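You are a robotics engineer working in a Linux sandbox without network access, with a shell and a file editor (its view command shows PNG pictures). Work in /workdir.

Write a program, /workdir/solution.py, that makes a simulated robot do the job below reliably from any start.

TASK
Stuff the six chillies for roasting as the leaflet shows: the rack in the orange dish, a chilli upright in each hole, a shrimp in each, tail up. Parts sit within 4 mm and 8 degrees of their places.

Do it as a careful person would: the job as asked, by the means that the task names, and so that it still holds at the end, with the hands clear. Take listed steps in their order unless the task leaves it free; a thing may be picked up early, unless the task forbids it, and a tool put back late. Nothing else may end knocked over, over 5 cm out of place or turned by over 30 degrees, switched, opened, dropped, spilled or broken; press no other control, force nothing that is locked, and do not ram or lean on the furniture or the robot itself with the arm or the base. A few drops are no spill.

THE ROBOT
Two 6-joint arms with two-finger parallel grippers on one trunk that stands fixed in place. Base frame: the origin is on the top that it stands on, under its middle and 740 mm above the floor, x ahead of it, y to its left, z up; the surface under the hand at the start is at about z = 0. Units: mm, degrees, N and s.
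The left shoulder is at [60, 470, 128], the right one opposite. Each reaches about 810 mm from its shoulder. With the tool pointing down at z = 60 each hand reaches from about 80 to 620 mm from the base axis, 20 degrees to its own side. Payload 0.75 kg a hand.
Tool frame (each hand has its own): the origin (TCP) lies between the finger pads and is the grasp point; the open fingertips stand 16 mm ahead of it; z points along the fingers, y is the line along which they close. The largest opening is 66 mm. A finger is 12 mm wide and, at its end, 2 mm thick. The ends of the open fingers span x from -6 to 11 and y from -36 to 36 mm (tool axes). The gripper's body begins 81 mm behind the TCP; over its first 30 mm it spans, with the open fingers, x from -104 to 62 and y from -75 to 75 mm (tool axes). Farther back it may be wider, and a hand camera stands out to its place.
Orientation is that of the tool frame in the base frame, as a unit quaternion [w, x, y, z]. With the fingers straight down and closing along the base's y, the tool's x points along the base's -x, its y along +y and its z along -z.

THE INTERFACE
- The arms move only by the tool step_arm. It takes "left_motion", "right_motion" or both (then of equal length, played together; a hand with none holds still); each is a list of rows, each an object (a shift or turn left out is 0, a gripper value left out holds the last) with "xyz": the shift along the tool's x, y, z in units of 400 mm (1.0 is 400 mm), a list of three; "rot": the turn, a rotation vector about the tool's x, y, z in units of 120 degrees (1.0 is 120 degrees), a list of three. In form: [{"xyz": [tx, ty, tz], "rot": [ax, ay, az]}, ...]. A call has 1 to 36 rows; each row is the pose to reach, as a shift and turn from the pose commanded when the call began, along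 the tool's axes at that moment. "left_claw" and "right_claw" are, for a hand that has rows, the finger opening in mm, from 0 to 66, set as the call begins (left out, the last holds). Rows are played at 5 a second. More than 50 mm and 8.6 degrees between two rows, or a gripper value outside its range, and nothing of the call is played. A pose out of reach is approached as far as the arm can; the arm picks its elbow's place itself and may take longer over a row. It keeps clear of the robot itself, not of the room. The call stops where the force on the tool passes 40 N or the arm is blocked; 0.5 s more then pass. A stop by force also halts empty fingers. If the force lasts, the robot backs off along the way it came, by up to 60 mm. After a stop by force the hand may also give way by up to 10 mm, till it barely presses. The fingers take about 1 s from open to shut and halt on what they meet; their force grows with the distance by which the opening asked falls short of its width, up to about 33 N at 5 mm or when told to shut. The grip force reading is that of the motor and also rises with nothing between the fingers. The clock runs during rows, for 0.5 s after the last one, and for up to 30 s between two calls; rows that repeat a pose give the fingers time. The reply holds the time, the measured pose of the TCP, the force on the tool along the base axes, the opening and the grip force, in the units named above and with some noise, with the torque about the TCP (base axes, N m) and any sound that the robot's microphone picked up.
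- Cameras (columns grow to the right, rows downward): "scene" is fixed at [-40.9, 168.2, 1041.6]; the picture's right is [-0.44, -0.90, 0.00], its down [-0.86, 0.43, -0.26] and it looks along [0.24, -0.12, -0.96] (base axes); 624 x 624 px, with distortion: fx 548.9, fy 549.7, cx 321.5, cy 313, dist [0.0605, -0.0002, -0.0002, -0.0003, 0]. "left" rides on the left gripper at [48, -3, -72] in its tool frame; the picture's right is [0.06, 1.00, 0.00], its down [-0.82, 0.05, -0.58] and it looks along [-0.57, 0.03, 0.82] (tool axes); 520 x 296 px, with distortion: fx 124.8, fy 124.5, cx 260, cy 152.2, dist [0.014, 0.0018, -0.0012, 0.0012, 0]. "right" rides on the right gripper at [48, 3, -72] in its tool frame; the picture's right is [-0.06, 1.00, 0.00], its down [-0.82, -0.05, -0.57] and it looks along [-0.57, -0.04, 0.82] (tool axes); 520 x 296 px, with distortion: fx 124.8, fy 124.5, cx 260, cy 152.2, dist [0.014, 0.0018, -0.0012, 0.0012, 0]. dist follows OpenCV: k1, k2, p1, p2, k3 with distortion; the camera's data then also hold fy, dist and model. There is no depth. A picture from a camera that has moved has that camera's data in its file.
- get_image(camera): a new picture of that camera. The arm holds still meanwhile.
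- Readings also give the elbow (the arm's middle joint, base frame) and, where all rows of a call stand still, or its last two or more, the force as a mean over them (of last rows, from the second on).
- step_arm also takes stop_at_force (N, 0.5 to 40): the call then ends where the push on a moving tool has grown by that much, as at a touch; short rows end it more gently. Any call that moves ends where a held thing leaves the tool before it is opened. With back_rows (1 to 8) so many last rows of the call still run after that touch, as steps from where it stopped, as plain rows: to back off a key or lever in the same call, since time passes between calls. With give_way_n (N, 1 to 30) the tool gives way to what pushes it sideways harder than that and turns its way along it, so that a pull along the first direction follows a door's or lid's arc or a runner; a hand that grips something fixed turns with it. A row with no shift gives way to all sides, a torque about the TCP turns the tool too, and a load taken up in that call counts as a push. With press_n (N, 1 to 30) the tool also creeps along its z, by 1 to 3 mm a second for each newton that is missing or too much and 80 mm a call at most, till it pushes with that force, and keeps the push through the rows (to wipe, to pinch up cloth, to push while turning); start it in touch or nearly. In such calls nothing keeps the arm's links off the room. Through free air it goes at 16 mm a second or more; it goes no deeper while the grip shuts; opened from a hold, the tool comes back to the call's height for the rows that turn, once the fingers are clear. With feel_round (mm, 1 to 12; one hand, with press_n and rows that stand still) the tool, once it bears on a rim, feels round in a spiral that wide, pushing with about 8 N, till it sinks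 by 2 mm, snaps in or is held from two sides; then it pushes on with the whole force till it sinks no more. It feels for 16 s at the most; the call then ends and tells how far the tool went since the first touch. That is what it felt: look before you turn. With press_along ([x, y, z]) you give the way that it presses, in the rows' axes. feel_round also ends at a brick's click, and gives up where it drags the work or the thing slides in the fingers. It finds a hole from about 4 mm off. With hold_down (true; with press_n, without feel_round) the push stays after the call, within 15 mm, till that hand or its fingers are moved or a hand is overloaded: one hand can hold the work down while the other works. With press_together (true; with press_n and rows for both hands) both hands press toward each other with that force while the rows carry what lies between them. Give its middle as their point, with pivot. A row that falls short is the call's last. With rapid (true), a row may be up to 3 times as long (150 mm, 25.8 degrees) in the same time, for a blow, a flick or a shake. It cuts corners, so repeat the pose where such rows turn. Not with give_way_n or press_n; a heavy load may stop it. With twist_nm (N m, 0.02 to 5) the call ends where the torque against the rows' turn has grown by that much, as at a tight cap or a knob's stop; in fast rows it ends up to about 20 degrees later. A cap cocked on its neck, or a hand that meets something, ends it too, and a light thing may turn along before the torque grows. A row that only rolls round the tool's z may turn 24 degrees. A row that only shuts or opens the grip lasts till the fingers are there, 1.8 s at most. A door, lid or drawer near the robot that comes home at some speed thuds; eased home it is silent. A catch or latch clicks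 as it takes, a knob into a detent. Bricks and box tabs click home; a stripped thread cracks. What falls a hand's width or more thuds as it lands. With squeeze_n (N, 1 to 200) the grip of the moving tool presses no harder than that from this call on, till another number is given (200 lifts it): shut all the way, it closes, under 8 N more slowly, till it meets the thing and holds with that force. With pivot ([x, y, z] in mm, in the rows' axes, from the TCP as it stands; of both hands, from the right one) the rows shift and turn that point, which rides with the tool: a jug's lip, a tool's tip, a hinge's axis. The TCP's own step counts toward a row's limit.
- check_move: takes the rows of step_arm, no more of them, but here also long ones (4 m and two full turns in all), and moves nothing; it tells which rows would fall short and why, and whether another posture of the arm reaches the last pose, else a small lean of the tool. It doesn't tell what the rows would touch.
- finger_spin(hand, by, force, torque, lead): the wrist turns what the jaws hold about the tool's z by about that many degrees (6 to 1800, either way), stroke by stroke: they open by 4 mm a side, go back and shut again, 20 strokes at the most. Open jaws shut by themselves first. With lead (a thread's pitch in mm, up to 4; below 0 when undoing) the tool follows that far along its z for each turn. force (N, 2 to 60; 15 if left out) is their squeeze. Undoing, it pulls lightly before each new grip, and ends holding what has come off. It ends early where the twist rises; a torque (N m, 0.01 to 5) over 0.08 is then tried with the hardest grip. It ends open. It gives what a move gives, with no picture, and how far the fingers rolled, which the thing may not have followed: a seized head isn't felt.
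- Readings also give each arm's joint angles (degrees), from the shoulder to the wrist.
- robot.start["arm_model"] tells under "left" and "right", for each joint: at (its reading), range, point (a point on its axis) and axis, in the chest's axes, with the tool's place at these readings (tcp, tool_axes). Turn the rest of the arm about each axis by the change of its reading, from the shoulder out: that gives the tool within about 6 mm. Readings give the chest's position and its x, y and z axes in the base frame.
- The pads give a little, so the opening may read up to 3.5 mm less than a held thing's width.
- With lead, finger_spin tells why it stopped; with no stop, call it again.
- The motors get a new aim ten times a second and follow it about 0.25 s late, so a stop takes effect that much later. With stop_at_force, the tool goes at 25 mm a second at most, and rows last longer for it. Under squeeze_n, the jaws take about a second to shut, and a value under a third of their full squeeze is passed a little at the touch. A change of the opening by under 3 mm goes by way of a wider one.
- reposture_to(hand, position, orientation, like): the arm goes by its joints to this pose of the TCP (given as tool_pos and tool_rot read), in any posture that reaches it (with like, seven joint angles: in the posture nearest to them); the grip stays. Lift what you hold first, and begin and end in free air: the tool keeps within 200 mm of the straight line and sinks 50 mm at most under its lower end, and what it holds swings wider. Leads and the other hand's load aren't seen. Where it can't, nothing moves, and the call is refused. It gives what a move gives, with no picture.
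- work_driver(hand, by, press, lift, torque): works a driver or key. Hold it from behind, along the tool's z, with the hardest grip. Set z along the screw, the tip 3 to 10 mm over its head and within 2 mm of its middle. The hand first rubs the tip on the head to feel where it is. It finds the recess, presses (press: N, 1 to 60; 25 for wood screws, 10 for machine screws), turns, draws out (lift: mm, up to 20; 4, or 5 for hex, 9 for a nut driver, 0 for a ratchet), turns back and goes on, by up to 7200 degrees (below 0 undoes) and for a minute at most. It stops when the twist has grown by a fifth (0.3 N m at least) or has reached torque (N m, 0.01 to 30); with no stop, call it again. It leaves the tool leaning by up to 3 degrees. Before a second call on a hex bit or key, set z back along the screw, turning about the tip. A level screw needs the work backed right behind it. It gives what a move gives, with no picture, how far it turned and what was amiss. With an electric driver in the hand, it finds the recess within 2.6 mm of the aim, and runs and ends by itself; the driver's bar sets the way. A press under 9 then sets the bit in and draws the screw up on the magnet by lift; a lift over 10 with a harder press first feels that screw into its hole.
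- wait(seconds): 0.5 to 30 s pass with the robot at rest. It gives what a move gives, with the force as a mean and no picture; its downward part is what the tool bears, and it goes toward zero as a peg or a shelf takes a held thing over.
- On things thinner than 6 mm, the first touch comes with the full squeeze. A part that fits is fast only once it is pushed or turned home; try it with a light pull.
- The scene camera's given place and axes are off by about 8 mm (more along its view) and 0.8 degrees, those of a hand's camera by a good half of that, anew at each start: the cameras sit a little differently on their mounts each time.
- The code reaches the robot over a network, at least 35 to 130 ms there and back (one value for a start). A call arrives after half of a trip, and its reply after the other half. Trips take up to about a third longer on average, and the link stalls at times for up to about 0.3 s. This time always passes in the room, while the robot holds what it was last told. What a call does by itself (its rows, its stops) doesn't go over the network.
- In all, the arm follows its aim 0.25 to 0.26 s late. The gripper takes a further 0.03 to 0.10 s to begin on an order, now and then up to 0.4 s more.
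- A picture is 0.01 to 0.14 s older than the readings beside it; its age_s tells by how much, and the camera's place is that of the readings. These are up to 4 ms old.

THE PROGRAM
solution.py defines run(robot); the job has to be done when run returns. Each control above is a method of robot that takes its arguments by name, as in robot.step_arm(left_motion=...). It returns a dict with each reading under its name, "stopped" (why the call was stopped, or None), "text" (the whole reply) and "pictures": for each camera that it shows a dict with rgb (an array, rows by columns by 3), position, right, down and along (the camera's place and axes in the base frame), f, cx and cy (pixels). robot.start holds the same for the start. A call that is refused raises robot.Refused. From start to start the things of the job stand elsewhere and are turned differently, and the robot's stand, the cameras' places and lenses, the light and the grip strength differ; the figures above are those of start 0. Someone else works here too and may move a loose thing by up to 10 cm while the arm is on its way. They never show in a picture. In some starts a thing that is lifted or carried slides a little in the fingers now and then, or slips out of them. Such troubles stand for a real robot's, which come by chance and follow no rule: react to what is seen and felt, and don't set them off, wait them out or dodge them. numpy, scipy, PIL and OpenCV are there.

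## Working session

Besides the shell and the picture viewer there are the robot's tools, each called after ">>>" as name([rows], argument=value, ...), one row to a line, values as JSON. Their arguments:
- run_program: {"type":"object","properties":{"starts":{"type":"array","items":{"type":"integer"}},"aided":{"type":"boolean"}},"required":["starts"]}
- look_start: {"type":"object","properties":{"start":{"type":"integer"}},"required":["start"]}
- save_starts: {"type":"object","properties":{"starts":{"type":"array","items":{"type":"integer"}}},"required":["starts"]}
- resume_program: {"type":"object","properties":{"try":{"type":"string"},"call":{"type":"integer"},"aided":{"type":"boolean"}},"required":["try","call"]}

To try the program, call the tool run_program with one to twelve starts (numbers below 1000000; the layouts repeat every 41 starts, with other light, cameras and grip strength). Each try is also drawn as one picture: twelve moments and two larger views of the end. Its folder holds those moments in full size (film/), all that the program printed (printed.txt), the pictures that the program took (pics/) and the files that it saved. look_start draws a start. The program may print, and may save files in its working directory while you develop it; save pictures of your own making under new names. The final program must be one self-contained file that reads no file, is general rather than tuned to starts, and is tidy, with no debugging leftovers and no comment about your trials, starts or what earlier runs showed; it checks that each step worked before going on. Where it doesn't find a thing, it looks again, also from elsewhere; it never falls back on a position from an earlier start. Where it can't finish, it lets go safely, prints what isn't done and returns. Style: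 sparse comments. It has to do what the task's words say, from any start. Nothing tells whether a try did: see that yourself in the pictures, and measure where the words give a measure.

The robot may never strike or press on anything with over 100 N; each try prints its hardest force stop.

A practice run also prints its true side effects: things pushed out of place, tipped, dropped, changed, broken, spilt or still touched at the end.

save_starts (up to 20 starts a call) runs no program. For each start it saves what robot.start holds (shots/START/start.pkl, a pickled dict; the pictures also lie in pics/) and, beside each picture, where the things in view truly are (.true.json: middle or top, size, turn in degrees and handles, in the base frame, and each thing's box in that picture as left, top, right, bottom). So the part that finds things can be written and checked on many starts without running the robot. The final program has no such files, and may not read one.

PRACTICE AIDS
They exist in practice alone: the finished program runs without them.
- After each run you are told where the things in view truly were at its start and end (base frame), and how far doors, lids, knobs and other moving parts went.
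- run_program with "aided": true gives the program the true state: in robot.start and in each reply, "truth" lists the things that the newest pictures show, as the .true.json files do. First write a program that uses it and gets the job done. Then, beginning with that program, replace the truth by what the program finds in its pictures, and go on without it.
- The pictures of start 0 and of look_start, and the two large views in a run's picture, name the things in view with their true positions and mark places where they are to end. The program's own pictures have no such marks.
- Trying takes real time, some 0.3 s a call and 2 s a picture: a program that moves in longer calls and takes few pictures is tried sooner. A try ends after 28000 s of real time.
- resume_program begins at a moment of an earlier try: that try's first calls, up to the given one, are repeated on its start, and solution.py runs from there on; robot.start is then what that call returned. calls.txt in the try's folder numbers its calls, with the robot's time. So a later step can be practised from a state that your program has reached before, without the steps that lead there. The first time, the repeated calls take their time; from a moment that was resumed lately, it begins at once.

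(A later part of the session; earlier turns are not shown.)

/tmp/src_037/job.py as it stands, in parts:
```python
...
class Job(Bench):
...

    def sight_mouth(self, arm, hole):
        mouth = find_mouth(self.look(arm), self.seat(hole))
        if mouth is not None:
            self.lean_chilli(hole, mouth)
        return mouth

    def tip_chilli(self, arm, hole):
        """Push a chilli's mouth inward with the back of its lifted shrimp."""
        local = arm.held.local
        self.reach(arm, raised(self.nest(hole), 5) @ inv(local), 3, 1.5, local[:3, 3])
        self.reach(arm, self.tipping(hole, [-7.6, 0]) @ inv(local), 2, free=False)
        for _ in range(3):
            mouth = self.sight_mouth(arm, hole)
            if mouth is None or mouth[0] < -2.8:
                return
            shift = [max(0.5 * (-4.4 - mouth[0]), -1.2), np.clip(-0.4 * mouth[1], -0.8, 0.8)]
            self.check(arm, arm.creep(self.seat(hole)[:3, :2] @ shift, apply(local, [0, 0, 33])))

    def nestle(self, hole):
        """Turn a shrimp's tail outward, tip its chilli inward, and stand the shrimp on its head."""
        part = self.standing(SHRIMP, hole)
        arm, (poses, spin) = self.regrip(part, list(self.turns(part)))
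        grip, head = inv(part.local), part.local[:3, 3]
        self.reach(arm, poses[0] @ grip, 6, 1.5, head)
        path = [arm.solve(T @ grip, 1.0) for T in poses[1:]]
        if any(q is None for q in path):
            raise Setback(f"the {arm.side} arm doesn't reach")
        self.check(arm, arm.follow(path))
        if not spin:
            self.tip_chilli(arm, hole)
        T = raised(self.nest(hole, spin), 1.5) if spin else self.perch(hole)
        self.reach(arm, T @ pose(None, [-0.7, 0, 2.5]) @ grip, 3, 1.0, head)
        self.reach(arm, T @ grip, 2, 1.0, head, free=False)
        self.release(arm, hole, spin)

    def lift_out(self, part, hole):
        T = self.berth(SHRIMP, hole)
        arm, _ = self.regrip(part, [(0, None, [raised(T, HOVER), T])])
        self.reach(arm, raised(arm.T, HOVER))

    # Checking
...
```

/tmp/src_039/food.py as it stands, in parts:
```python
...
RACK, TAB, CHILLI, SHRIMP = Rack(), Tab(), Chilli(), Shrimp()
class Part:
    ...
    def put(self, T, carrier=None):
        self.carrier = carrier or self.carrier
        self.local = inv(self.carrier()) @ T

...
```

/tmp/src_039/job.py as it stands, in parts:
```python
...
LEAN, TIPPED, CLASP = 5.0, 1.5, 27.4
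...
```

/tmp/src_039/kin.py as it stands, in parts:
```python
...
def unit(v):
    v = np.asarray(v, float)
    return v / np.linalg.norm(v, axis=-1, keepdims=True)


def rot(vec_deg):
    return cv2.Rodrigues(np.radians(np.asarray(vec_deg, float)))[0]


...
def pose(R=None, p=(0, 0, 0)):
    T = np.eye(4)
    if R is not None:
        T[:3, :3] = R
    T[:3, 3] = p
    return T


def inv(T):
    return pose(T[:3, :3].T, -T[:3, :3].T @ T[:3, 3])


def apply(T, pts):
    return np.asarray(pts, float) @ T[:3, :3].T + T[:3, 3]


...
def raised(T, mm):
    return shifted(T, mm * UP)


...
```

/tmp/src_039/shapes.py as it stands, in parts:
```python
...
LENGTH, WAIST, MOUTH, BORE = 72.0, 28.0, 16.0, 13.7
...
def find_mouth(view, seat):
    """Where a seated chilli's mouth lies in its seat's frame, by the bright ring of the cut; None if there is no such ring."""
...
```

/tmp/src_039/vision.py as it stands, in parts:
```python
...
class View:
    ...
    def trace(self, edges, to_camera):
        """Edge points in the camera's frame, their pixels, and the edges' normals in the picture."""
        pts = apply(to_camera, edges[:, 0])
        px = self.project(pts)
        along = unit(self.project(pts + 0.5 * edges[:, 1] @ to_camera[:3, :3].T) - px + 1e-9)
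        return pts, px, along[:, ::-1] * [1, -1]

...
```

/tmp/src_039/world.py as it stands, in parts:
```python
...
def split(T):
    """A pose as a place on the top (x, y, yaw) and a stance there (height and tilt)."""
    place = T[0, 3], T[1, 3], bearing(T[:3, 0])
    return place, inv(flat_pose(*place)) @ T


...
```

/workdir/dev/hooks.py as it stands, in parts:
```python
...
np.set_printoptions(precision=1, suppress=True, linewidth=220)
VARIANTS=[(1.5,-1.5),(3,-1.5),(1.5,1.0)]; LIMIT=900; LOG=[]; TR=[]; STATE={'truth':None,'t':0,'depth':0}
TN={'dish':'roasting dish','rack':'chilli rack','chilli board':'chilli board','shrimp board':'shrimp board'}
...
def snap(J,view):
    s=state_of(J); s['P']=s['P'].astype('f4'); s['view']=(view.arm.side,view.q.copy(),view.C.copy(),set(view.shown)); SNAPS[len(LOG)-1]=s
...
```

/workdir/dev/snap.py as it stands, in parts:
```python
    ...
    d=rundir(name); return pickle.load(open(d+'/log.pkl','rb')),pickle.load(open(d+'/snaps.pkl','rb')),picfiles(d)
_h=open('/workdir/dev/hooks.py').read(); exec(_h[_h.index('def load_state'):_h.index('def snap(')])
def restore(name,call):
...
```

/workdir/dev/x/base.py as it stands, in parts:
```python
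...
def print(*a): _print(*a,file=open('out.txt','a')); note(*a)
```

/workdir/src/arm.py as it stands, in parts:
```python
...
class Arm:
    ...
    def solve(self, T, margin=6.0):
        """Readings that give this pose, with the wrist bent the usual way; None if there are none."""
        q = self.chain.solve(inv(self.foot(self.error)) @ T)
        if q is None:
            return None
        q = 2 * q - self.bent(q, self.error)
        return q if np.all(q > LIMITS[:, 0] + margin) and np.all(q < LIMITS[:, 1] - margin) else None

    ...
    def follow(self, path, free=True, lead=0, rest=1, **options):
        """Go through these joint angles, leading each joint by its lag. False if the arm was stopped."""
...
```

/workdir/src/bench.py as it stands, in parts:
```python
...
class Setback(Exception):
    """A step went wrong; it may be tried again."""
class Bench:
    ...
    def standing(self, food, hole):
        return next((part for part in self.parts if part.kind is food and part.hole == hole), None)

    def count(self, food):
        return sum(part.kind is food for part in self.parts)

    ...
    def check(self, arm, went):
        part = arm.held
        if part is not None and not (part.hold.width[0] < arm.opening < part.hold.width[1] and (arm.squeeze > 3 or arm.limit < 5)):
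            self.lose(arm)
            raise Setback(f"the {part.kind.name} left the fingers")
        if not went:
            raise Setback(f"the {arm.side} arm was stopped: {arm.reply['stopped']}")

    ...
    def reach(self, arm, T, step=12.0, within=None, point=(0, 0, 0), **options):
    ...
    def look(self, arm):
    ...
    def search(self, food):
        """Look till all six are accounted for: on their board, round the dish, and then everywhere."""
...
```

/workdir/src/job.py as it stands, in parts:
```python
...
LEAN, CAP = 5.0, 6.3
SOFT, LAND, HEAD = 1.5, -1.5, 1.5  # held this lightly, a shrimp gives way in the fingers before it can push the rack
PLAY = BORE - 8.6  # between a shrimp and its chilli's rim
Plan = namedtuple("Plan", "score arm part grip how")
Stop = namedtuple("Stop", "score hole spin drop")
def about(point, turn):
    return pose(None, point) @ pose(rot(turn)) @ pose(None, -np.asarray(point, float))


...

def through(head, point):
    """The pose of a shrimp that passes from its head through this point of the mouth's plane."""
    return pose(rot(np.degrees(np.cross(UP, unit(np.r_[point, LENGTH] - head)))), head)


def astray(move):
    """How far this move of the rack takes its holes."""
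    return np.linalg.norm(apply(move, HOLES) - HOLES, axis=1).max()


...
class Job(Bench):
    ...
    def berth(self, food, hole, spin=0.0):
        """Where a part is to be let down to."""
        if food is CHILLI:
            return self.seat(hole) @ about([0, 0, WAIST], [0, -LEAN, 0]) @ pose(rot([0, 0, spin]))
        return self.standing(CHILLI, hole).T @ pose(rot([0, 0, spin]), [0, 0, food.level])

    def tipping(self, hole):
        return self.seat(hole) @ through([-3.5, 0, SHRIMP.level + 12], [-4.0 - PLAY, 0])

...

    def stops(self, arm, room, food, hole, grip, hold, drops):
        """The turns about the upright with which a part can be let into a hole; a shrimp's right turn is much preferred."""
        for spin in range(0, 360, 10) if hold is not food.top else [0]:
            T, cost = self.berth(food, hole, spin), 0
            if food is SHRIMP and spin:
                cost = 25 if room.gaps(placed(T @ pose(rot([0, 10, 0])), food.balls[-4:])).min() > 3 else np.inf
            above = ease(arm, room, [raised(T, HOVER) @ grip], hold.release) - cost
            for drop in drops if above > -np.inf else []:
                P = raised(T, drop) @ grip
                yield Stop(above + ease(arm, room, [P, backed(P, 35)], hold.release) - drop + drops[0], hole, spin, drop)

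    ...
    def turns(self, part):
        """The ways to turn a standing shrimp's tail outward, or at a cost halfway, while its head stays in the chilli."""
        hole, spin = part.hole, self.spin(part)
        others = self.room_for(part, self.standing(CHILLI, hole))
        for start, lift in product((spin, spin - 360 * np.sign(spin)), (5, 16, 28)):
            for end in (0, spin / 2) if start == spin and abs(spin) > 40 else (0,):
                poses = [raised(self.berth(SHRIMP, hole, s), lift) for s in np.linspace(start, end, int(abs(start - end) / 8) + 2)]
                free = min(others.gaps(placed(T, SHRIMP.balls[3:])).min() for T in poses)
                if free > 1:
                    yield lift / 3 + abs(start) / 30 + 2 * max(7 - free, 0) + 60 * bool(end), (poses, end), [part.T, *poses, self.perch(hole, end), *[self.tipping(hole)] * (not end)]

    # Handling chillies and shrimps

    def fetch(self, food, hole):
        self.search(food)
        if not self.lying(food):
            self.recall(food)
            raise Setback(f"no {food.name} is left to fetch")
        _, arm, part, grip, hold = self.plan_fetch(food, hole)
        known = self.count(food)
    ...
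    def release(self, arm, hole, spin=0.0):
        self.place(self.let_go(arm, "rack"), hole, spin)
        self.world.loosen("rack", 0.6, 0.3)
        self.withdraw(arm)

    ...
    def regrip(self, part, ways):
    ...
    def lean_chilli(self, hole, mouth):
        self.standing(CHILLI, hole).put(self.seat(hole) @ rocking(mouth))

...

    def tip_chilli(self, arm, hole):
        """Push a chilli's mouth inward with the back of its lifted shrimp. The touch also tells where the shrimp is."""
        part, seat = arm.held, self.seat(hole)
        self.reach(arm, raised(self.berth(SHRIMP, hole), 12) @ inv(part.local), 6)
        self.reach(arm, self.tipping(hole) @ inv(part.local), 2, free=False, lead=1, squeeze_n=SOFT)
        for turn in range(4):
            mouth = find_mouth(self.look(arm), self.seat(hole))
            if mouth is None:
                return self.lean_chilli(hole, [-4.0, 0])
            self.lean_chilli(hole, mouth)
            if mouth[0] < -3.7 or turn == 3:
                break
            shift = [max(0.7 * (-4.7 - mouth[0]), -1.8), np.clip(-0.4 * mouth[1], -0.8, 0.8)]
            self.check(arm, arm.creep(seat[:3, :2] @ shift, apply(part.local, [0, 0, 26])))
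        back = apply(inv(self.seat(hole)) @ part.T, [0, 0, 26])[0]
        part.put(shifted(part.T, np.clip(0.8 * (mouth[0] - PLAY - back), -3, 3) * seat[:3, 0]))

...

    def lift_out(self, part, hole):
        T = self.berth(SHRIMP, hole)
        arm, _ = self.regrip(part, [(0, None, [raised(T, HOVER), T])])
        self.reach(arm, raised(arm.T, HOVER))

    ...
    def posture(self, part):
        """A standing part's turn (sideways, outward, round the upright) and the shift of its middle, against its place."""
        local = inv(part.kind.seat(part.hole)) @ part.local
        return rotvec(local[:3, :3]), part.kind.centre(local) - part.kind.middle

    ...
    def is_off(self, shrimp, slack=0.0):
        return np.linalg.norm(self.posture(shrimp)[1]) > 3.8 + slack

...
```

```bash
cd /workdir; cat > dev/tipd.py <<'E'
import sys,glob,re,numpy as np
np.set_printoptions(precision=1,suppress=True,linewidth=200)
num=lambda s:np.array([float(x) for x in re.findall(r'-?\d+\.?\d*',s)])
def head(t):  # true head from tilt (taken as inward) and middle
    a=-np.radians(t[1]); return t[3]+18-(18*np.cos(a)+32*np.sin(a)), t[5]+32-(-18*np.sin(a)+32*np.cos(a))
for d in sorted(sum((glob.glob(f'runs/{r}_start*') for r in sys.argv[1:]),[])):
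    rows=[]
    for l in open(d+'/trace.txt'):
        if '#tip' in l:
            a,b=l.split('||'); w=a.split(); t=num(' '.join(w[5:]))
            if len(t)<6: continue
            m=num(b); hx,hz=head(t); ax=hx-np.tan(np.radians(t[1]))*(38.1-hz)
            rows.append([t[0],m[0],m[1],ax,ax-m[0],-m[3]-t[1]])
    R=np.array(rows); print(d)
    for c in range(0,8):
        m=R[:,0]==c
        if m.sum(): print('  tilt',c,m.sum(),'mouth',R[m,1].mean().round(1),R[m,1].std().round(1),'|y|',np.abs(R[m,2]).mean().round(1),'axis',R[m,3].mean().round(1),R[m,3].std().round(1),'axis-mouth',R[m,4].mean().round(1),R[m,4].std().round(1))
E
python3 dev/tipd.py 040
python3 - <<'E'
import glob,re
for d in sorted(glob.glob('/workdir/runs/040_start*')):
    seq=None
    for l in open(d+'/trace.txt'):
        w=l.split()
        if '#var' in l: seq=[' '.join(w[3:])]; at=[]; tips=[]
        elif seq and '#at' in l: at.append((' '.join(w[5:7]),re.search(r'lean \[\s*\S+\s+(\S+)',l)[1]))
        elif seq and '#tip' in l: tips.append(w[5]+'@'+re.search(r'\|\| \[\s*(\S+)',l)[1])
        elif seq and '#rel' in l:
            if tips: print(f"{seq[0]:11s} {at[1][0]:17s}({at[1][1]:>4}) {' '.join(tips):54s} {at[-2][0]:17s} {at[-1][0]:17s} -> {' '.join(w[5:])}")
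            seq=None
E
```

```text
runs/040_start66
  tilt 1 2 mouth 0.4 0.5 |y| 0.6 axis -4.9 0.7 axis-mouth -5.3 0.2
  tilt 3 2 mouth -2.6 0.1 |y| 0.4 axis -8.8 0.8 axis-mouth -6.2 0.7
  tilt 4 1 mouth -2.8 0.0 |y| 0.9 axis -8.1 0.0 axis-mouth -5.3 0.0
  tilt 5 16 mouth -3.5 0.2 |y| 0.6 axis -8.9 0.8 axis-mouth -5.4 0.8
  tilt 6 8 mouth -4.2 0.2 |y| 0.4 axis -9.6 0.5 axis-mouth -5.4 0.6
  tilt 7 10 mouth -4.6 0.3 |y| 0.2 axis -10.0 0.6 axis-mouth -5.5 0.7
runs/040_start67
  tilt 0 2 mouth 0.5 0.2 |y| 0.6 axis -4.6 0.5 axis-mouth -5.1 0.3
  tilt 2 2 mouth -1.8 0.0 |y| 0.9 axis -7.3 0.1 axis-mouth -5.5 0.2
  tilt 3 4 mouth -2.4 0.4 |y| 0.3 axis -7.6 0.4 axis-mouth -5.1 0.1
  tilt 4 2 mouth -3.0 0.1 |y| 0.9 axis -8.5 0.2 axis-mouth -5.5 0.2
  tilt 5 17 mouth -3.5 0.3 |y| 0.5 axis -8.8 0.5 axis-mouth -5.4 0.4
  tilt 6 15 mouth -4.0 0.5 |y| 0.6 axis -9.4 0.6 axis-mouth -5.4 0.6
  tilt 7 5 mouth -4.6 0.3 |y| 0.4 axis -9.8 0.4 axis-mouth -5.2 0.4
3 1.5 -1.5  2/3/0 -1.6,0,10  (-3.8) 5/6/1@-3.4 5/7/1@-3.4 5/8/1@-3.6 6/12/1@-3.9           5/8/1 -2.8,-2,7   3/8/1 -1.7,-1,3   -> 0/3/1 4.4,-1,-1 X
4 1.5 1.0   4/4/1 0.5,1,10   (-3.5) 4/6/1@-2.8 5/7/1@-3.1 5/17/1@-3.3 5/18/1@-3.5          1/10/1 -0.9,-2,6  0/9/1 -0.9,-2,4   -> 1/8/5 5.5,1,-2 X
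5 3 -1.5    0/3/1 -1.6,1,11  (-3.7) 7/10/1@-5.                                             7/6/1 -2.7,0,6    6/6/1 -0.7,-0,2   -> 5/5/1 -0.9,-1,2
0 3 -1.5    0/6/0 0.5,-2,11  (-2.1) 5/11/0@-3.3 5/11/0@-3.6 5/14/0@-3.7 5/14/0@-3.7        5/8/0 -1.7,0,6    5/7/0 -2.7,-0,2   -> 4/4/0 0.1,1,1
2 3 -1.5    1/7/0 2.6,-2,9   (-3.1) 1/3/1@0.8 7/5/1@-4.7                                   3/2/0 -0.5,-1,4   2/2/1 1.6,-2,0    -> 0/0/1 2.5,-0,0
1 1.5 -1.5  0/3/0 2.4,0,12   ( 0.2) 3/9/4@-2.5 5/10/5@-3.5 7/14/5@-4.3                     6/9/5 -3.3,-3,3   5/7/5 -2.1,-5,2   -> 3/3/5 -0.2,-3,1
3 1.5 -1.5  0/2/0 1.4,-0,11  ( 1.3) 6/11/0@-4.3                                            6/8/0 -3.6,0,5    6/8/0 -3.6,0,3    -> 6/6/0 -2.5,1,2
4 1.5 1.0   0/3/1 1.4,0,11   ( 1.1) 6/10/2@-4.1                                            6/6/1 -2.7,-0,6   6/6/1 -1.6,0,3    -> 6/6/1 -2.6,1,2
0 3 -1.5    0/0/-1 2.1,2,12  (-0.2) 5/12/-1@-3.6 6/11/0@-4.2                               6/5/0 -3.8,1,4    5/5/-1 -2.8,1,1   -> 4/4/-1 -2.1,3,1
2 1.5 1.0   0/3/-1 1.4,0,11  ( 1.4) 3/11/-1@-2.7 7/13/-1@-4.6                              5/9/-1 -2.6,-0,6  1/9/-1 -0.7,1,4   -> 0/5/0 5.3,1,-1 X
1 1.5 1.0   0/5/0 3.5,-1,12  ( -2.) 1/8/0@-0.1 7/8/0@-4.                                   6/4/0 -0.7,1,6    4/4/0 0.3,1,3     -> 4/4/0 0.1,2,1
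3 1.5 1.0   7/6/-3 -3.8,-2,15(-6.1) 7/12/-3@-4.8                                           7/7/-3 -4.8,-2,7  7/7/-3 -3.7,-1,5  -> 6/6/-3 -4.0,-3,2 X
0 1.5 1.0   2/5/-1 0.3,0,12  (-1.7) 5/12/-1@-3.8                                           1/6/0 -0.9,1,5    3/4/-1 -0.9,1,1   -> 1/8/0 6.6,-2,-2 X
2 1.5 1.0   1/2/-1 1.3,1,11  ( 0.9) 5/11/-4@-3.5 7/17/-4@-4.2                              2/13/-4 -3.7,1,6  0/13/-4 -2.6,-0,4 -> 0/12/-4 -2.7,1,4 X
3 1.5 -1.5  6/8/-1 -3.5,1,13 (-6.1) 6/13/-1@-4.6                                           2/9/-1 -1.4,2,7   2/9/0 -2.5,1,2    -> 0/7/-1 5.5,0,-2 X
5 1.5 -1.5  0/4/2 1.5,2,9    ( 1.3) 6/11/1@-4.5                                            7/6/1 -2.6,1,5    6/6/1 -1.6,1,1    -> 6/5/1 -2.5,2,2
0 3 -1.5    1/3/0 1.1,2,15   ( 0.7) 6/12/-1@-4.2                                           5/6/-1 -1.0,2,7   5/6/-1 -0.9,1,2   -> 4/4/-1 0.0,2,1
2 1.5 -1.5  0/1/-1 2.2,1,11  ( 1.1) 5/12/-1@-3.6 7/18/-1@-4.5                              2/13/-1 -3.6,-0,7 0/12/-1 -1.6,-0,4 -> 0/11/-1 -1.6,-0,4 X
1 1.5 -1.5  0/3/0 0.5,-2,13  ( 0.3) 5/12/0@-3.6 6/12/0@-4.1                                7/7/0 -3.7,-0,6   6/6/0 -2.7,-0,2   -> 5/5/-1 -3.0,3,2 X
3 1.5 1.0   0/1/-1 2.3,-0,11 ( 1.3) 7/12/-1@-4.6                                           7/8/-1 -2.7,0,5   5/8/0 -1.7,-0,3   -> 5/5/0 0.4,1,2
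5 1.5 -1.5  6/5/0 -5.8,0,13  (-4.9) 7/13/1@-5.1                                            6/10/1 -3.8,-0,6  5/10/1 -3.8,-0,3  -> 5/5/1 -1.7,1,2
3 1.5 -1.5  0/2/-1 -0.7,1,12 (-1.9) 5/12/0@-3.8                                            6/6/0 -3.0,-3,4   5/5/0 -3.6,-1,1   -> 5/5/0 -2.7,-2,1
4 1.5 -1.5  0/7/2 1.1,1,6    (-2.1) 2/6/3@-1.8 4/7/2@-2.9 6/8/2@-3.8                       5/5/2 -0.8,-1,4   5/5/2 -1.2,-2,1   -> 4/4/2 -0.2,-2,1
5 3 -1.5    0/2/0 -1.3,-4,13 (-1.9) 5/10/0@-2.9 5/15/-1@-3.6 5/15/-1@-3.6 5/15/-1@-3.7     3/10/0 -0.9,0,7   2/9/0 -0.9,0,3    -> 0/6/-1 4.5,0,-2 X
0 1.5 -1.5  0/4/1 2.0,-2,12  (-0.6) 2/10/1@-1.9 5/10/1@-3.4 5/14/1@-3.5 5/14/1@-3.4        2/7/1 -0.9,-0,6   1/7/1 -0.9,-0,2   -> 0/4/2 4.5,-0,-1 X
2 1.5 -1.5  1/5/1 4.0,-2,10  ( -2.) 0/6/1@0.3 3/6/1@-2.5 7/8/2@-4.5                        6/4/1 -1.4,-2,6   3/4/1 -0.1,0,1    -> 3/3/1 1.1,-0,1
1 1.5 1.0   0/7/3 1.4,-2,11  (-0.3) 5/11/3@-2.8 5/16/2@-3.1 6/16/2@-3.1 6/20/2@-3.2        1/14/2 -3.7,0,8   1/12/2 -2.4,-0,4  -> 0/6/2 5.2,-1,-2 X
5 3 -1.5    0/3/0 0.0,-0,11  ( 1.1) 6/12/1@-3.5 6/14/1@-3.9                                2/11/0 -1.8,0,7   0/12/0 -1.8,0,4   -> 1/7/0 5.8,1,-2 X
0 3 -1.5    0/2/1 0.7,-2,12  (-0.1) 5/12/1@-3.3 5/13/1@-3.4 5/13/1@-3.3 6/16/0@-5.         1/12/0 -1.8,0,7   0/11/0 -1.4,-1,3  -> 0/7/-1 5.5,0,-2 X
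2 1.5 -1.5  0/5/-1 1.1,1,12  ( 1.2) 6/11/-1@-4.4                                           7/7/-1 -3.4,2,5   5/6/-2 -2.4,2,2   -> 5/5/0 -1.2,4,1 X
1 1.5 1.0   0/3/-2 0.8,0,11  ( 0.5) 6/11/-2@-4.                                            6/6/-2 -1.8,2,5   5/5/-2 -0.9,2,2   -> 5/5/-2 -0.6,4,1 X
3 3 -1.5    0/5/-2 1.7,-2,9  ( 0.9) 6/8/-2@-4.2                                            7/5/-2 -3.0,-0,5  6/5/-2 -2.1,-1,2  -> 6/6/-2 -2.4,-2,2
5 1.5 -1.5  0/4/-1 2.3,-0,11 ( 1.3) 6/11/-1@-3.8                                           7/6/-1 -1.8,-0,6  6/6/-1 -1.4,1,2   -> 5/5/-1 -1.2,-1,2
4 1.5 1.0   0/4/1 2.0,0,11   ( 1.2) 4/9/1@-3. 7/12/1@-4.1                                  2/12/0 -2.1,1,7   0/10/0 -0.2,-0,5  -> 1/9/0 6.1,-0,-2 X
0 1.5 1.0   0/3/3 0.2,-2,10  ( 0.3) 6/10/3@-4.3                                            5/4/3 -2.0,-2,4   5/4/3 -0.8,-3,1   -> 5/5/3 -1.7,-3,1
2 1.5 -1.5  2/6/0 1.0,4,11   (-1.7) 3/4/0@-1.8 5/5/0@-3.7 5/6/0@-3.7                       6/1/-1 -0.2,2,3   2/2/-1 0.7,2,0    -> 1/5/-1 4.8,2,-1 X
1 1.5 1.0   0/5/-1 2.6,1,12  (-2.1) 0/5/-1@0.7 3/5/-1@-2.5 6/8/-1@-4.1                     6/4/-1 -0.2,0,5   3/4/-1 0.8,0,1    -> 3/3/-1 1.7,1,1
4 1.5 1.0   0/2/1 -0.2,-0,11 ( 1.4) 6/11/0@-4.2                                            7/6/0 -3.3,0,6    5/6/0 -1.1,0,2    -> 5/5/0 -1.5,-1,2
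0 3 -1.5    0/2/-1 2.7,-0,13 (-0.8) 5/12/-1@-3.8                                           6/5/-1 -0.8,0,5   5/5/-1 -0.5,-1,1  -> 3/3/-1 1.0,1,1
2 3 -1.5    0/3/-3 0.7,2,11  (  1.) 7/10/-4@-4.9                                           7/6/-3 -3.4,2,4   5/5/-3 -2.1,1,1   -> 0/7/-4 6.1,2,-2 X
3 3 -1.5    6/3/-1 -4.3,-1,12(-3.9) 6/11/0@-4.5                                            6/6/0 -3.0,-0,5   6/6/0 -2.1,-1,2   -> 5/5/0 -1.8,-3,2 X
2 1.5 -1.5  0/3/0 1.8,-1,12  ( 0.9) 5/11/0@-4.                                             7/5/0 -3.6,-1,5   5/5/1 -1.4,-1,1   -> 4/4/1 -1.1,-2,1
1 1.5 1.0   0/2/-1 3.0,0,11  ( 0.9) 6/11/-1@-3.9                                           7/5/-1 -3.7,1,5   7/5/-1 -3.3,-0,2  -> 6/6/-1 -3.7,1,2 X
0 1.5 -1.5  0/3/1 3.6,-0,12  ( 1.3) 3/10/1@-3. 7/13/1@-4.8                                 7/10/0 -4.0,0,7   6/9/0 -3.1,1,3    -> 6/6/0 -1.8,0,2
```

```bash
cd /workdir; cp -r src /tmp/src_040; cat > /tmp/ed.py <<'E'
p='/workdir/src/job.py'; s=open(p).read()
def cut(a,z,b):
    global s
    i=s.index(a); j=s.index(z,i); s=s[:i]+b+s[j:]
def rep(a,b):
    global s
    assert s.count(a)==1,(a,s.count(a)); s=s.replace(a,b)
cut('SOFT, LAND, HEAD','Plan = namedtuple','''TIPPED = np.array([-4.0, 0])  # where that leaves the mouth
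HANG, PLAY = 13.0, 5.4  # a shrimp that hangs this deep in a mouth has this much room all round
SOFT, LAND, HEAD = 3, 0.0, 0.8  # held this lightly, a shrimp gives way in the fingers before it can push the rack
''')
cut('def through(','def astray','')
cut('    def tipping(','    def stops(','''    def hanging(self, hole, point):
        """The pose of a shrimp that hangs through this point of the mouth's plane."""
        return self.seat(hole) @ pose(rot([0, -LEAN, 0]), [*point, LENGTH]) @ pose(None, [0, 0, -HANG])

    def perch(self, hole):
        """A shrimp's pose on its tipped chilli's floor. The head goes a little outward, to make up for the lean."""
        across = self.mouth(hole)[1]
        return self.seat(hole) @ pose(rot([-1.3 * across, -6, 0]), [HEAD, -0.3 * across, SHRIMP.level + LAND])

''')
rep("(5, 16, 28)):","(25, 15, 5)):")
cut("                if free > 1:","    # Handling chillies",'''                if free > 1:
                    last = [raised(self.berth(SHRIMP, hole, end), 2)] if end else [self.hanging(hole, TIPPED - [PLAY, 0]), self.perch(hole)]
                    yield abs(start) / 30 - lift / 5 + 2 * max(7 - free, 0) + 60 * bool(end), (poses, end), [part.T, *poses, *last]

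''')
cut('    def tip_chilli(','    def lift_out','''    def sight_mouth(self, arm, hole):
        mouth = find_mouth(self.look(arm), self.seat(hole))
        if mouth is not None:
            self.lean_chilli(hole, mouth)
        return mouth

    def tip_chilli(self, arm, hole):
        """Push a chilli's mouth inward with the head of its lifted shrimp. The touch also tells how the shrimp sits in the fingers."""
        part, touch = arm.held, np.array([0, 0, HANG])
        self.sight_mouth(arm, hole)
        for _ in range(3):
            way = unit(TIPPED - self.mouth(hole) - [2, 0])
            self.reach(arm, self.hanging(hole, TIPPED + PLAY * way) @ inv(part.local), 2, free=False, lead=1, squeeze_n=SOFT)
            before, mouth = self.mouth(hole), self.sight_mouth(arm, hole)
            if mouth is None:
                return self.lean_chilli(hole, TIPPED)
            seat, tipped = self.seat(hole), mouth[0] < -3.1
            point = apply(inv(seat) @ part.T, touch)
            short = np.clip(PLAY * way[0] + mouth[0] - point[0], -3, 5)
            if not tipped and np.linalg.norm(mouth - before) < 0.6:
                short += 1
            turn = -1.2 * max(short, 0) if tipped else 0.7 * short
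            part.put(seat @ pose(None, [short, 0, 0]) @ about(point, [0, turn, 0]) @ inv(seat) @ part.T)
            if tipped:
                return

    def nestle(self, hole):
        """Turn a shrimp's tail outward, tip its chilli inward, and stand the shrimp on its head."""
        part = self.standing(SHRIMP, hole)
        arm, (poses, spin) = self.regrip(part, list(self.turns(part)))
        self.reach(arm, poses[0] @ inv(part.local), 8)
        path = [arm.solve(T @ inv(part.local), 1.0) for T in poses[1:] + [self.hanging(hole, self.mouth(hole) - [2, 0])] * (not spin)]
        if any(q is None for q in path):
            raise Setback(f"the {arm.side} arm doesn't reach")
        self.check(arm, arm.follow(path))
        if not spin:
            self.tip_chilli(arm, hole)
        T, grip, head = raised(self.berth(SHRIMP, hole, spin), 2) if spin else self.perch(hole), inv(part.local), part.local[:3, 3]
        if not spin:
            self.reach(arm, T @ pose(None, [-1, 0, 22]) @ grip, 3)
        self.reach(arm, T @ pose(None, [-0.7, 0, 4]) @ grip, 6, 0.9, head)
        self.reach(arm, T @ grip, 1.5, free=False)
        self.release(arm, hole, spin)

''')
rep("> 3.8 + slack","> 3.5 + slack")
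open(p,'w').write(s)
p='/workdir/dev/hooks.py'; s=open(p).read()
rep("VARIANTS=[(1.5,-1.5),(3,-1.5),(1.5,1.0)]","VARIANTS=[(3,-1.0),(5,-1.0),(3,0.7),(5,0.7)]")
open(p,'w').write(s)
E
python3 /tmp/ed.py; dev/build.sh dev/hooks.py; export OMP_NUM_THREADS=1; python3 dev/dry.py 037_53 2>&1 | tail -4; grep -h '#misfit\|nudge' runs/040_start6[67]/trace.txt | cut -c1-100; python3 - <<'E'
exec(open('/workdir/dev/snap.py').read())
print(rot([-1.3*2,-6,0])[:,2])
E
grep -h -A1 '#aud' runs/040_start67/trace.txt | cut -c1-230 | tail -9
```

```text
5 [0.26 0.09] [ 2.  40.   8.   0.   7.1 -2.1 67. ] [-0.5  7.4 -0.3] [ 6.3 -1.3 -2. ]
79
[]
89
  90   166s   #misfit 3.96 R2,0,2
  90   166s   nudge_rack
 112   203s   #misfit 0.89 R0,-1,0
 272   513s   #misfit 0.85 R-1,-1,0
 494   930s   #misfit 0.67 R-1,-1,0
 784  1445s   #misfit 0.47 R0,-1,0
  74   133s   #misfit 1.70 R1,1,0
 209   374s   #misfit 2.33 R1,2,0
 209   374s   nudge_rack
 234   410s   #misfit 1.12 R-1,1,1
 453   823s   #misfit 1.21 R0,2,1
 754  1280s   #misfit 2.04 R0,1,2
[-0.1   0.05  0.99]
--
 766  1304s  #aud  R0,1,2 2/3/4 4.0,-4,-1 X   | 2/2/-1 1.7,1,1      | 1/7/0 6.1,2,-2 X    | 6/6/-2 -2.8,-3,2 X  | 5/5/0 -1.5,-1,2     | 4/3/-1 -0.3,-2,1    6s
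 766  1304s  #est         1/4/5 3.4,-4,-1 r7 h1.0*o | 2/-2/0 1.6,-0,1 r1 h2.8 | -1/6/3 6.1,0,-1 r7 h2.9*o | 4/-7/-2 -1.7,-3,3 r4 h2.6o | 4/-6/0 -0.3,-0,2 r2 h3.1 | 2/-4/-2 0.6,-2,2 r3 h3.1
--
 824  1406s  #aud  R0,1,2 2/2/-1 2.3,0,1      | 1/3/-1 6.1,0,-1 X   | 0/7/-4 6.1,2,-2 X   | 5/5/0 -1.8,-3,2 X   | 6/6/0 -1.8,-2,2     | 2/1/-1 1.6,-2,0     3s
 824  1406s  #est         2/-3/-1 1.5,1,1 r2 h3.2 | -1/3/1 5.2,-0,-1 r2 h3.4o | -1/6/-4 5.7,2,-1 r6 h2.6*o | 4/-6/1 -0.9,-2,2 r2 h2.3 | 5/-6/0 -0.6,-1,2 r2 h3.0 | 1/-2/-1 2.5,-2,1 r2 h3.5
--
 864  1470s  #aud  R1,2,2 1/5/-1 5.8,-0,-1 X  | 6/6/-1 -3.7,1,2 X   | 0/8/0 6.2,-2,-2 X   | 6/6/0 -2.4,-2,2     | 6/6/0 -2.4,-0,2     | 0/5/0 5.5,-0,-1 X   4s
 864  1470s  #est         -2/4/-1 5.4,0,-1 r2 h3.4o | 7/-7/0 -4.1,0,2 r1 h-0.1o | -1/6/-1 5.6,-2,-2 r5 h2.3o | 6/-7/2 -2.0,-1,2 r4 h1.8* | 6/-7/0 -1.7,-1,3 r1 h2.4 | -1/4/0 5.9,-1,-1 r3 h3.5o
```

```bash
cd /workdir; python3 - <<'E'
p='/workdir/src/job.py'; s=open(p).read()
a="return np.linalg.norm(self.posture(shrimp)[1]) > 3.5 + slack"
assert a in s
s=s.replace(a,"return np.linalg.norm(np.minimum(self.posture(shrimp)[1], [np.inf, np.inf, 1.9])) > 3.5 + slack")
open(p,'w').write(s)
E
dev/build.sh dev/hooks.py
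```

```text
(no output)
```

>>> run_program(starts=[68,69,70], aided=true)

```text
start 68: the program ran to its end; ended at 1575 s after 900 calls; force stops 0; side effects: prawn is still touched; picture: runs/041_start68/film.png
truly, at the start (base frame, mm): roasting dish middle [175.0, 28.0, 13.0], turned -83.0 degrees; chilli rack middle [355.0, 65.0, 35.0], turned -101.0 degrees; hollow chilli middle [197.0, 390.0, 21.0], turned -144.0 degrees; whole shrimp middle [192.0, -243.0, 16.0], turned -166.0 degrees; hollow chilli middle [203.0, 274.0, 21.0], turned -158.0 degrees; whole shrimp middle [204.0, -358.0, 16.0], turned 180.0 degrees; hollow chilli middle [271.0, 394.0, 21.0], turned -161.0 degrees; whole shrimp middle [266.0, -235.0, 16.0], turned 177.0 degrees; hollow chilli middle [277.0, 278.0, 21.0], turned -147.0 degrees; whole shrimp middle [277.0, -351.0, 16.0], turned -169.0 degrees; hollow chilli middle [345.0, 397.0, 21.0], turned -145.0 degrees; whole shrimp middle [339.0, -228.0, 16.0], turned -167.0 degrees; hollow chilli middle [351.0, 282.0, 21.0], turned -156.0 degrees; whole shrimp middle [351.0, -343.0, 16.0], turned -178.0 degrees; chilli board middle [274.0, 336.0, 4.0], turned -87.0 degrees; shrimp board middle [272.0, -293.0, 4.0], turned -84.0 degrees
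truly, at the end (base frame, mm): roasting dish middle [175.0, 28.0, 13.0], turned -83.0 degrees; chilli rack middle [176.0, 30.0, 39.0], turned -83.0 degrees; hollow chilli middle [205.0, 33.0, 40.0], turned -46.0 degrees; whole shrimp middle [227.0, -21.0, 72.0], turned 8.0 degrees; hollow chilli middle [138.0, 82.0, 40.0], turned -46.0 degrees; whole shrimp middle [131.0, -31.0, 69.0], turned -171.0 degrees; hollow chilli middle [211.0, -24.0, 40.0], turned -47.0 degrees; whole shrimp middle [116.0, 80.0, 68.0], turned -172.0 degrees; hollow chilli middle [153.0, -30.0, 40.0], turned -54.0 degrees; whole shrimp middle [221.0, 34.0, 97.0], turned 6.0 degrees; hollow chilli middle [199.0, 90.0, 40.0], turned 167.0 degrees; whole shrimp middle [124.0, 24.0, 68.0], turned -174.0 degrees; hollow chilli middle [146.0, 25.0, 40.0], turned -42.0 degrees; whole shrimp middle [221.0, 93.0, 68.0], turned 4.0 degrees; shrimp board middle [267.0, -292.0, 4.0], turned -84.0 degrees; chilli board middle [274.0, 336.0, 4.0], turned -87.0 degrees
^^^^^^^^^^^^^^^^^^^^^^^^^^^
  File "solution.py", line 275, in play
    self.take(self.robot.step_arm(**{self.side + "_motion": rows}, **options))
              ~~~~~~~~~~~~~~~~~~~^^^^^^^^^^^^^^^^^^^^^^^^^^^^^^^^^^^^^^^^^^^^
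  File "solution.py", line 2429, in f
    if len(LOG)>LIMIT: raise RuntimeError('call limit')
                       ^^^^^^^^^^^^^^^^^^^^^^^^^^^^^^^^
RuntimeError: call limit

calls 901 t 1575.0

start 69: the program ran to its end; ended at 1509 s after 900 calls; force stops 0; side effects: none; picture: runs/041_start69/film.png
truly, at the start (base frame, mm): roasting dish middle [252.0, 14.0, 13.0], turned -98.0 degrees; chilli rack middle [422.0, -20.0, 35.0], turned -87.0 degrees; hollow chilli middle [259.0, 381.0, 21.0], turned -137.0 degrees; whole shrimp middle [237.0, -254.0, 16.0], turned -174.0 degrees; hollow chilli middle [280.0, 267.0, 21.0], turned -151.0 degrees; whole shrimp middle [232.0, -370.0, 16.0], turned 172.0 degrees; hollow chilli middle [332.0, 395.0, 21.0], turned -154.0 degrees; whole shrimp middle [311.0, -258.0, 16.0], turned 169.0 degrees; hollow chilli middle [353.0, 281.0, 21.0], turned -140.0 degrees; whole shrimp middle [306.0, -373.0, 16.0], turned -177.0 degrees; hollow chilli middle [404.0, 409.0, 21.0], turned -138.0 degrees; whole shrimp middle [385.0, -261.0, 16.0], turned -175.0 degrees; hollow chilli middle [426.0, 295.0, 21.0], turned -149.0 degrees; whole shrimp middle [380.0, -377.0, 16.0], turned 174.0 degrees; shrimp board middle [308.0, -316.0, 4.0], turned -92.0 degrees; chilli board middle [342.0, 338.0, 4.0], turned -79.0 degrees
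truly, at the end (base frame, mm): roasting dish middle [252.0, 14.0, 13.0], turned -98.0 degrees; chilli rack middle [255.0, 14.0, 39.0], turned -98.0 degrees; hollow chilli middle [225.0, 18.0, 40.0], turned -27.0 degrees; whole shrimp middle [298.0, -52.0, 68.0], turned -9.0 degrees; hollow chilli middle [233.0, 75.0, 40.0], turned -27.0 degrees; whole shrimp middle [213.0, 81.0, 70.0], turned 171.0 degrees; hollow chilli middle [277.0, -47.0, 40.0], turned -59.0 degrees; whole shrimp middle [203.0, 24.0, 68.0], turned 171.0 degrees; hollow chilli middle [293.0, 66.0, 40.0], turned -170.0 degrees; whole shrimp middle [299.0, 8.0, 71.0], turned -14.0 degrees; hollow chilli middle [217.0, -38.0, 40.0], turned -39.0 degrees; whole shrimp middle [196.0, -36.0, 68.0], turned 174.0 degrees; hollow chilli middle [283.0, 10.0, 40.0], turned -31.0 degrees; whole shrimp middle [315.0, 65.0, 68.0], turned -6.0 degrees; shrimp board middle [309.0, -316.0, 4.0], turned -92.0 degrees; chilli board middle [342.0, 338.0, 4.0], turned -79.0 degrees
Setback: the rack isn't where it was.
^^^^^^^^^^^^^^^^^^^^^^^^^^^
  File "solution.py", line 275, in play
    self.take(self.robot.step_arm(**{self.side + "_motion": rows}, **options))
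              ~~~~~~~~~~~~~~~~~~~^^^^^^^^^^^^^^^^^^^^^^^^^^^^^^^^^^^^^^^^^^^^
  File "solution.py", line 2429, in f
    if len(LOG)>LIMIT: raise RuntimeError('call limit')
                       ^^^^^^^^^^^^^^^^^^^^^^^^^^^^^^^^
RuntimeError: call limit

calls 901 t 1508.6

start 70: the program ran to its end; ended at 1586 s after 900 calls; force stops 0; side effects: none; picture: runs/041_start70/film.png
truly, at the start (base frame, mm): roasting dish middle [164.0, 132.0, 13.0], turned -92.0 degrees; chilli rack middle [407.0, 94.0, 35.0], turned 61.0 degrees; hollow chilli middle [279.0, 456.0, 21.0], turned -140.0 degrees; whole shrimp middle [179.0, -121.0, 16.0], turned 168.0 degrees; hollow chilli middle [294.0, 341.0, 21.0], turned -154.0 degrees; whole shrimp middle [138.0, -230.0, 16.0], turned 154.0 degrees; hollow chilli middle [353.0, 465.0, 21.0], turned -157.0 degrees; whole shrimp middle [248.0, -147.0, 16.0], turned 151.0 degrees; hollow chilli middle [367.0, 350.0, 21.0], turned -143.0 degrees; whole shrimp middle [208.0, -256.0, 16.0], turned 165.0 degrees; hollow chilli middle [426.0, 474.0, 21.0], turned -141.0 degrees; whole shrimp middle [318.0, -173.0, 16.0], turned 167.0 degrees; hollow chilli middle [440.0, 359.0, 21.0], turned -152.0 degrees; whole shrimp middle [277.0, -281.0, 16.0], turned 156.0 degrees; chilli board middle [360.0, 407.0, 4.0], turned -83.0 degrees; shrimp board middle [228.0, -201.0, 4.0], turned -110.0 degrees
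truly, at the end (base frame, mm): roasting dish middle [164.0, 132.0, 13.0], turned -92.0 degrees; chilli rack middle [164.0, 133.0, 39.0], turned 89.0 degrees; hollow chilli middle [194.0, 132.0, 40.0], turned -19.0 degrees; whole shrimp middle [121.0, 190.0, 72.0], turned 178.0 degrees; hollow chilli middle [193.0, 74.0, 40.0], turned -47.0 degrees; whole shrimp middle [134.0, -228.0, 16.0], turned 153.0 degrees; hollow chilli middle [194.0, 189.0, 40.0], turned 163.0 degrees; whole shrimp middle [148.0, 106.0, 62.0], turned 31.0 degrees; hollow chilli middle [137.0, 190.0, 40.0], turned -18.0 degrees; whole shrimp middle [214.0, 73.0, 70.0], turned 0.0 degrees; hollow chilli middle [135.0, 133.0, 40.0], turned -10.0 degrees; whole shrimp middle [214.0, 133.0, 70.0], turned -1.0 degrees; hollow chilli middle [133.0, 76.0, 49.0], turned -32.0 degrees; whole shrimp middle [211.0, 188.0, 71.0], turned 0.0 degrees; chilli board middle [360.0, 407.0, 4.0], turned -83.0 degrees; shrimp board middle [223.0, -200.0, 4.0], turned -111.0 degrees
Setback: no way to grip the shrimp from above.
Setback: no way to grip the shrimp from above.
Setback: no way to grip the shrimp from above.
Setback: no way to grip the shrimp from above.
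Setback: no way to grip the shrimp from above.
Setback: no way to grip the shrimp from above.
Setback: no way to grip the shrimp from above.
Setback: no way to grip the shrimp from above.
Setback: no way to grip the shrimp from above.
Setback: no way to grip the shrimp from above.
Setback: no way to grip the shrimp from above.
Setback: no way to grip the shrimp from above.
Setback: no way to grip the shrimp from above.
Setback: no way to grip the shrimp from above.
Setback: no way to grip the shrimp from above.
Setback: no way to grip the shrimp from above.
Setback: no way to grip the shrimp from above.
Setback: no way to grip the shrimp from above.
Setback: no way to grip the shrimp from above.
Setback: no way to grip the shrimp from above.
Setback: no way to grip the shrimp from above.
Setback: no way to grip the shrimp from above.
Setback: no way to grip the shrimp from above.
Setback: no way to grip the shrimp from above.
Setback: no way to grip the shrimp from above.
Setback: no way to grip the shrimp from above.
Setback: no way to grip the shrimp from above.
Setback: no way to grip the shrimp from above.
Setback: the shrimp doesn't stand in its place.
Setback: the chilli doesn't stand in its place.
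Setback: no chilli is left to fetch.
Setback: no chilli is left to fetch.
^^^^^^^^^^^^^^^^^^^^^^^^^^^
  File "solution.py", line 275, in play
    self.take(self.robot.step_arm(**{self.side + "_motion": rows}, **options))
              ~~~~~~~~~~~~~~~~~~~^^^^^^^^^^^^^^^^^^^^^^^^^^^^^^^^^^^^^^^^^^^^
  File "solution.py", line 2429, in f
    if len(LOG)>LIMIT: raise RuntimeError('call limit')
                       ^^^^^^^^^^^^^^^^^^^^^^^^^^^^^^^^
RuntimeError: call limit

calls 901 t 1586.4
```

```bash
cd /workdir; ls; ls src dev; wc -l src/*; ls runs | tail -8
```

```text
__pycache__
dev
pics
runs
shots
solution.py
src
start0
v
dev:
005_start0.pkl
005_start3.pkl
005_start38.pkl
005_start9.pkl
aid.py
audit4.py
audit5.py
ba.py
ba2.py
ba2_state.pkl
blame.py
brief.py
build.sh
cal.pkl
calls.py
creep.py
dist.py
dry.py
e1.py
e10.py
e11.py
e12.py
e2.py
e3.py
e4.py
e5.py
e6.py
e7.py
e8.py
e9.py
ep.py
errG.pkl
errfit.py
errmodel.py
events.py
exp_prod.py
exp_prod2.py
explore_base.py
feas.py
finger.pkl
fingerfit.py
flow.py
fric.py
haz.py
haz2.py
held.py
held2.py
hist.py
hooks.py
inh.py
insp.py
insp2.py
layouts.py
leaf.pkl
lean.py
lib.py
lib2.py
mock.py
mont.py
nes.py
pair.py
pics.py
rackmove.py
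rackwalk.py
rel.py
replay.py
snap.py
sq.py
stand_data.py
stands.py
steps.py
sub.py
t.py
t1.py
t2.py
t3.py
t4.py
t5.py
t6.py
t7.py
tipd.py
u1.py
u2.py
u3.py
u4.py
u5.py
u6.py
u7.py
u8.py
v0.py
v1.py
v2.py
v3.py
v4.py
w.sh
w1.py
w2.py
when.py
x
y1.py
y2.py
y3.py
y4.py
y5.py
y6.py
y7.py
y8.py
y9.py
z1.py
z2.py
z3.py
z4.py
z4b.py
z5.py
z5b.py
z6.py
z6b.py
z7.py
z8.py
z9.py
za.py
zb.py
zc.py
zd.py

src:
arm.py
bench.py
food.py
job.py
kin.py
plan.py
room.py
shapes.py
vision.py
world.py
   193 src/arm.py
   310 src/bench.py
   128 src/food.py
   751 src/job.py
   154 src/kin.py
   140 src/plan.py
    79 src/room.py
   169 src/shapes.py
   241 src/vision.py
   247 src/world.py
  2412 total
039_start63
039_start64
039_start65
040_start66
040_start67
041_start68
041_start69
041_start70
```

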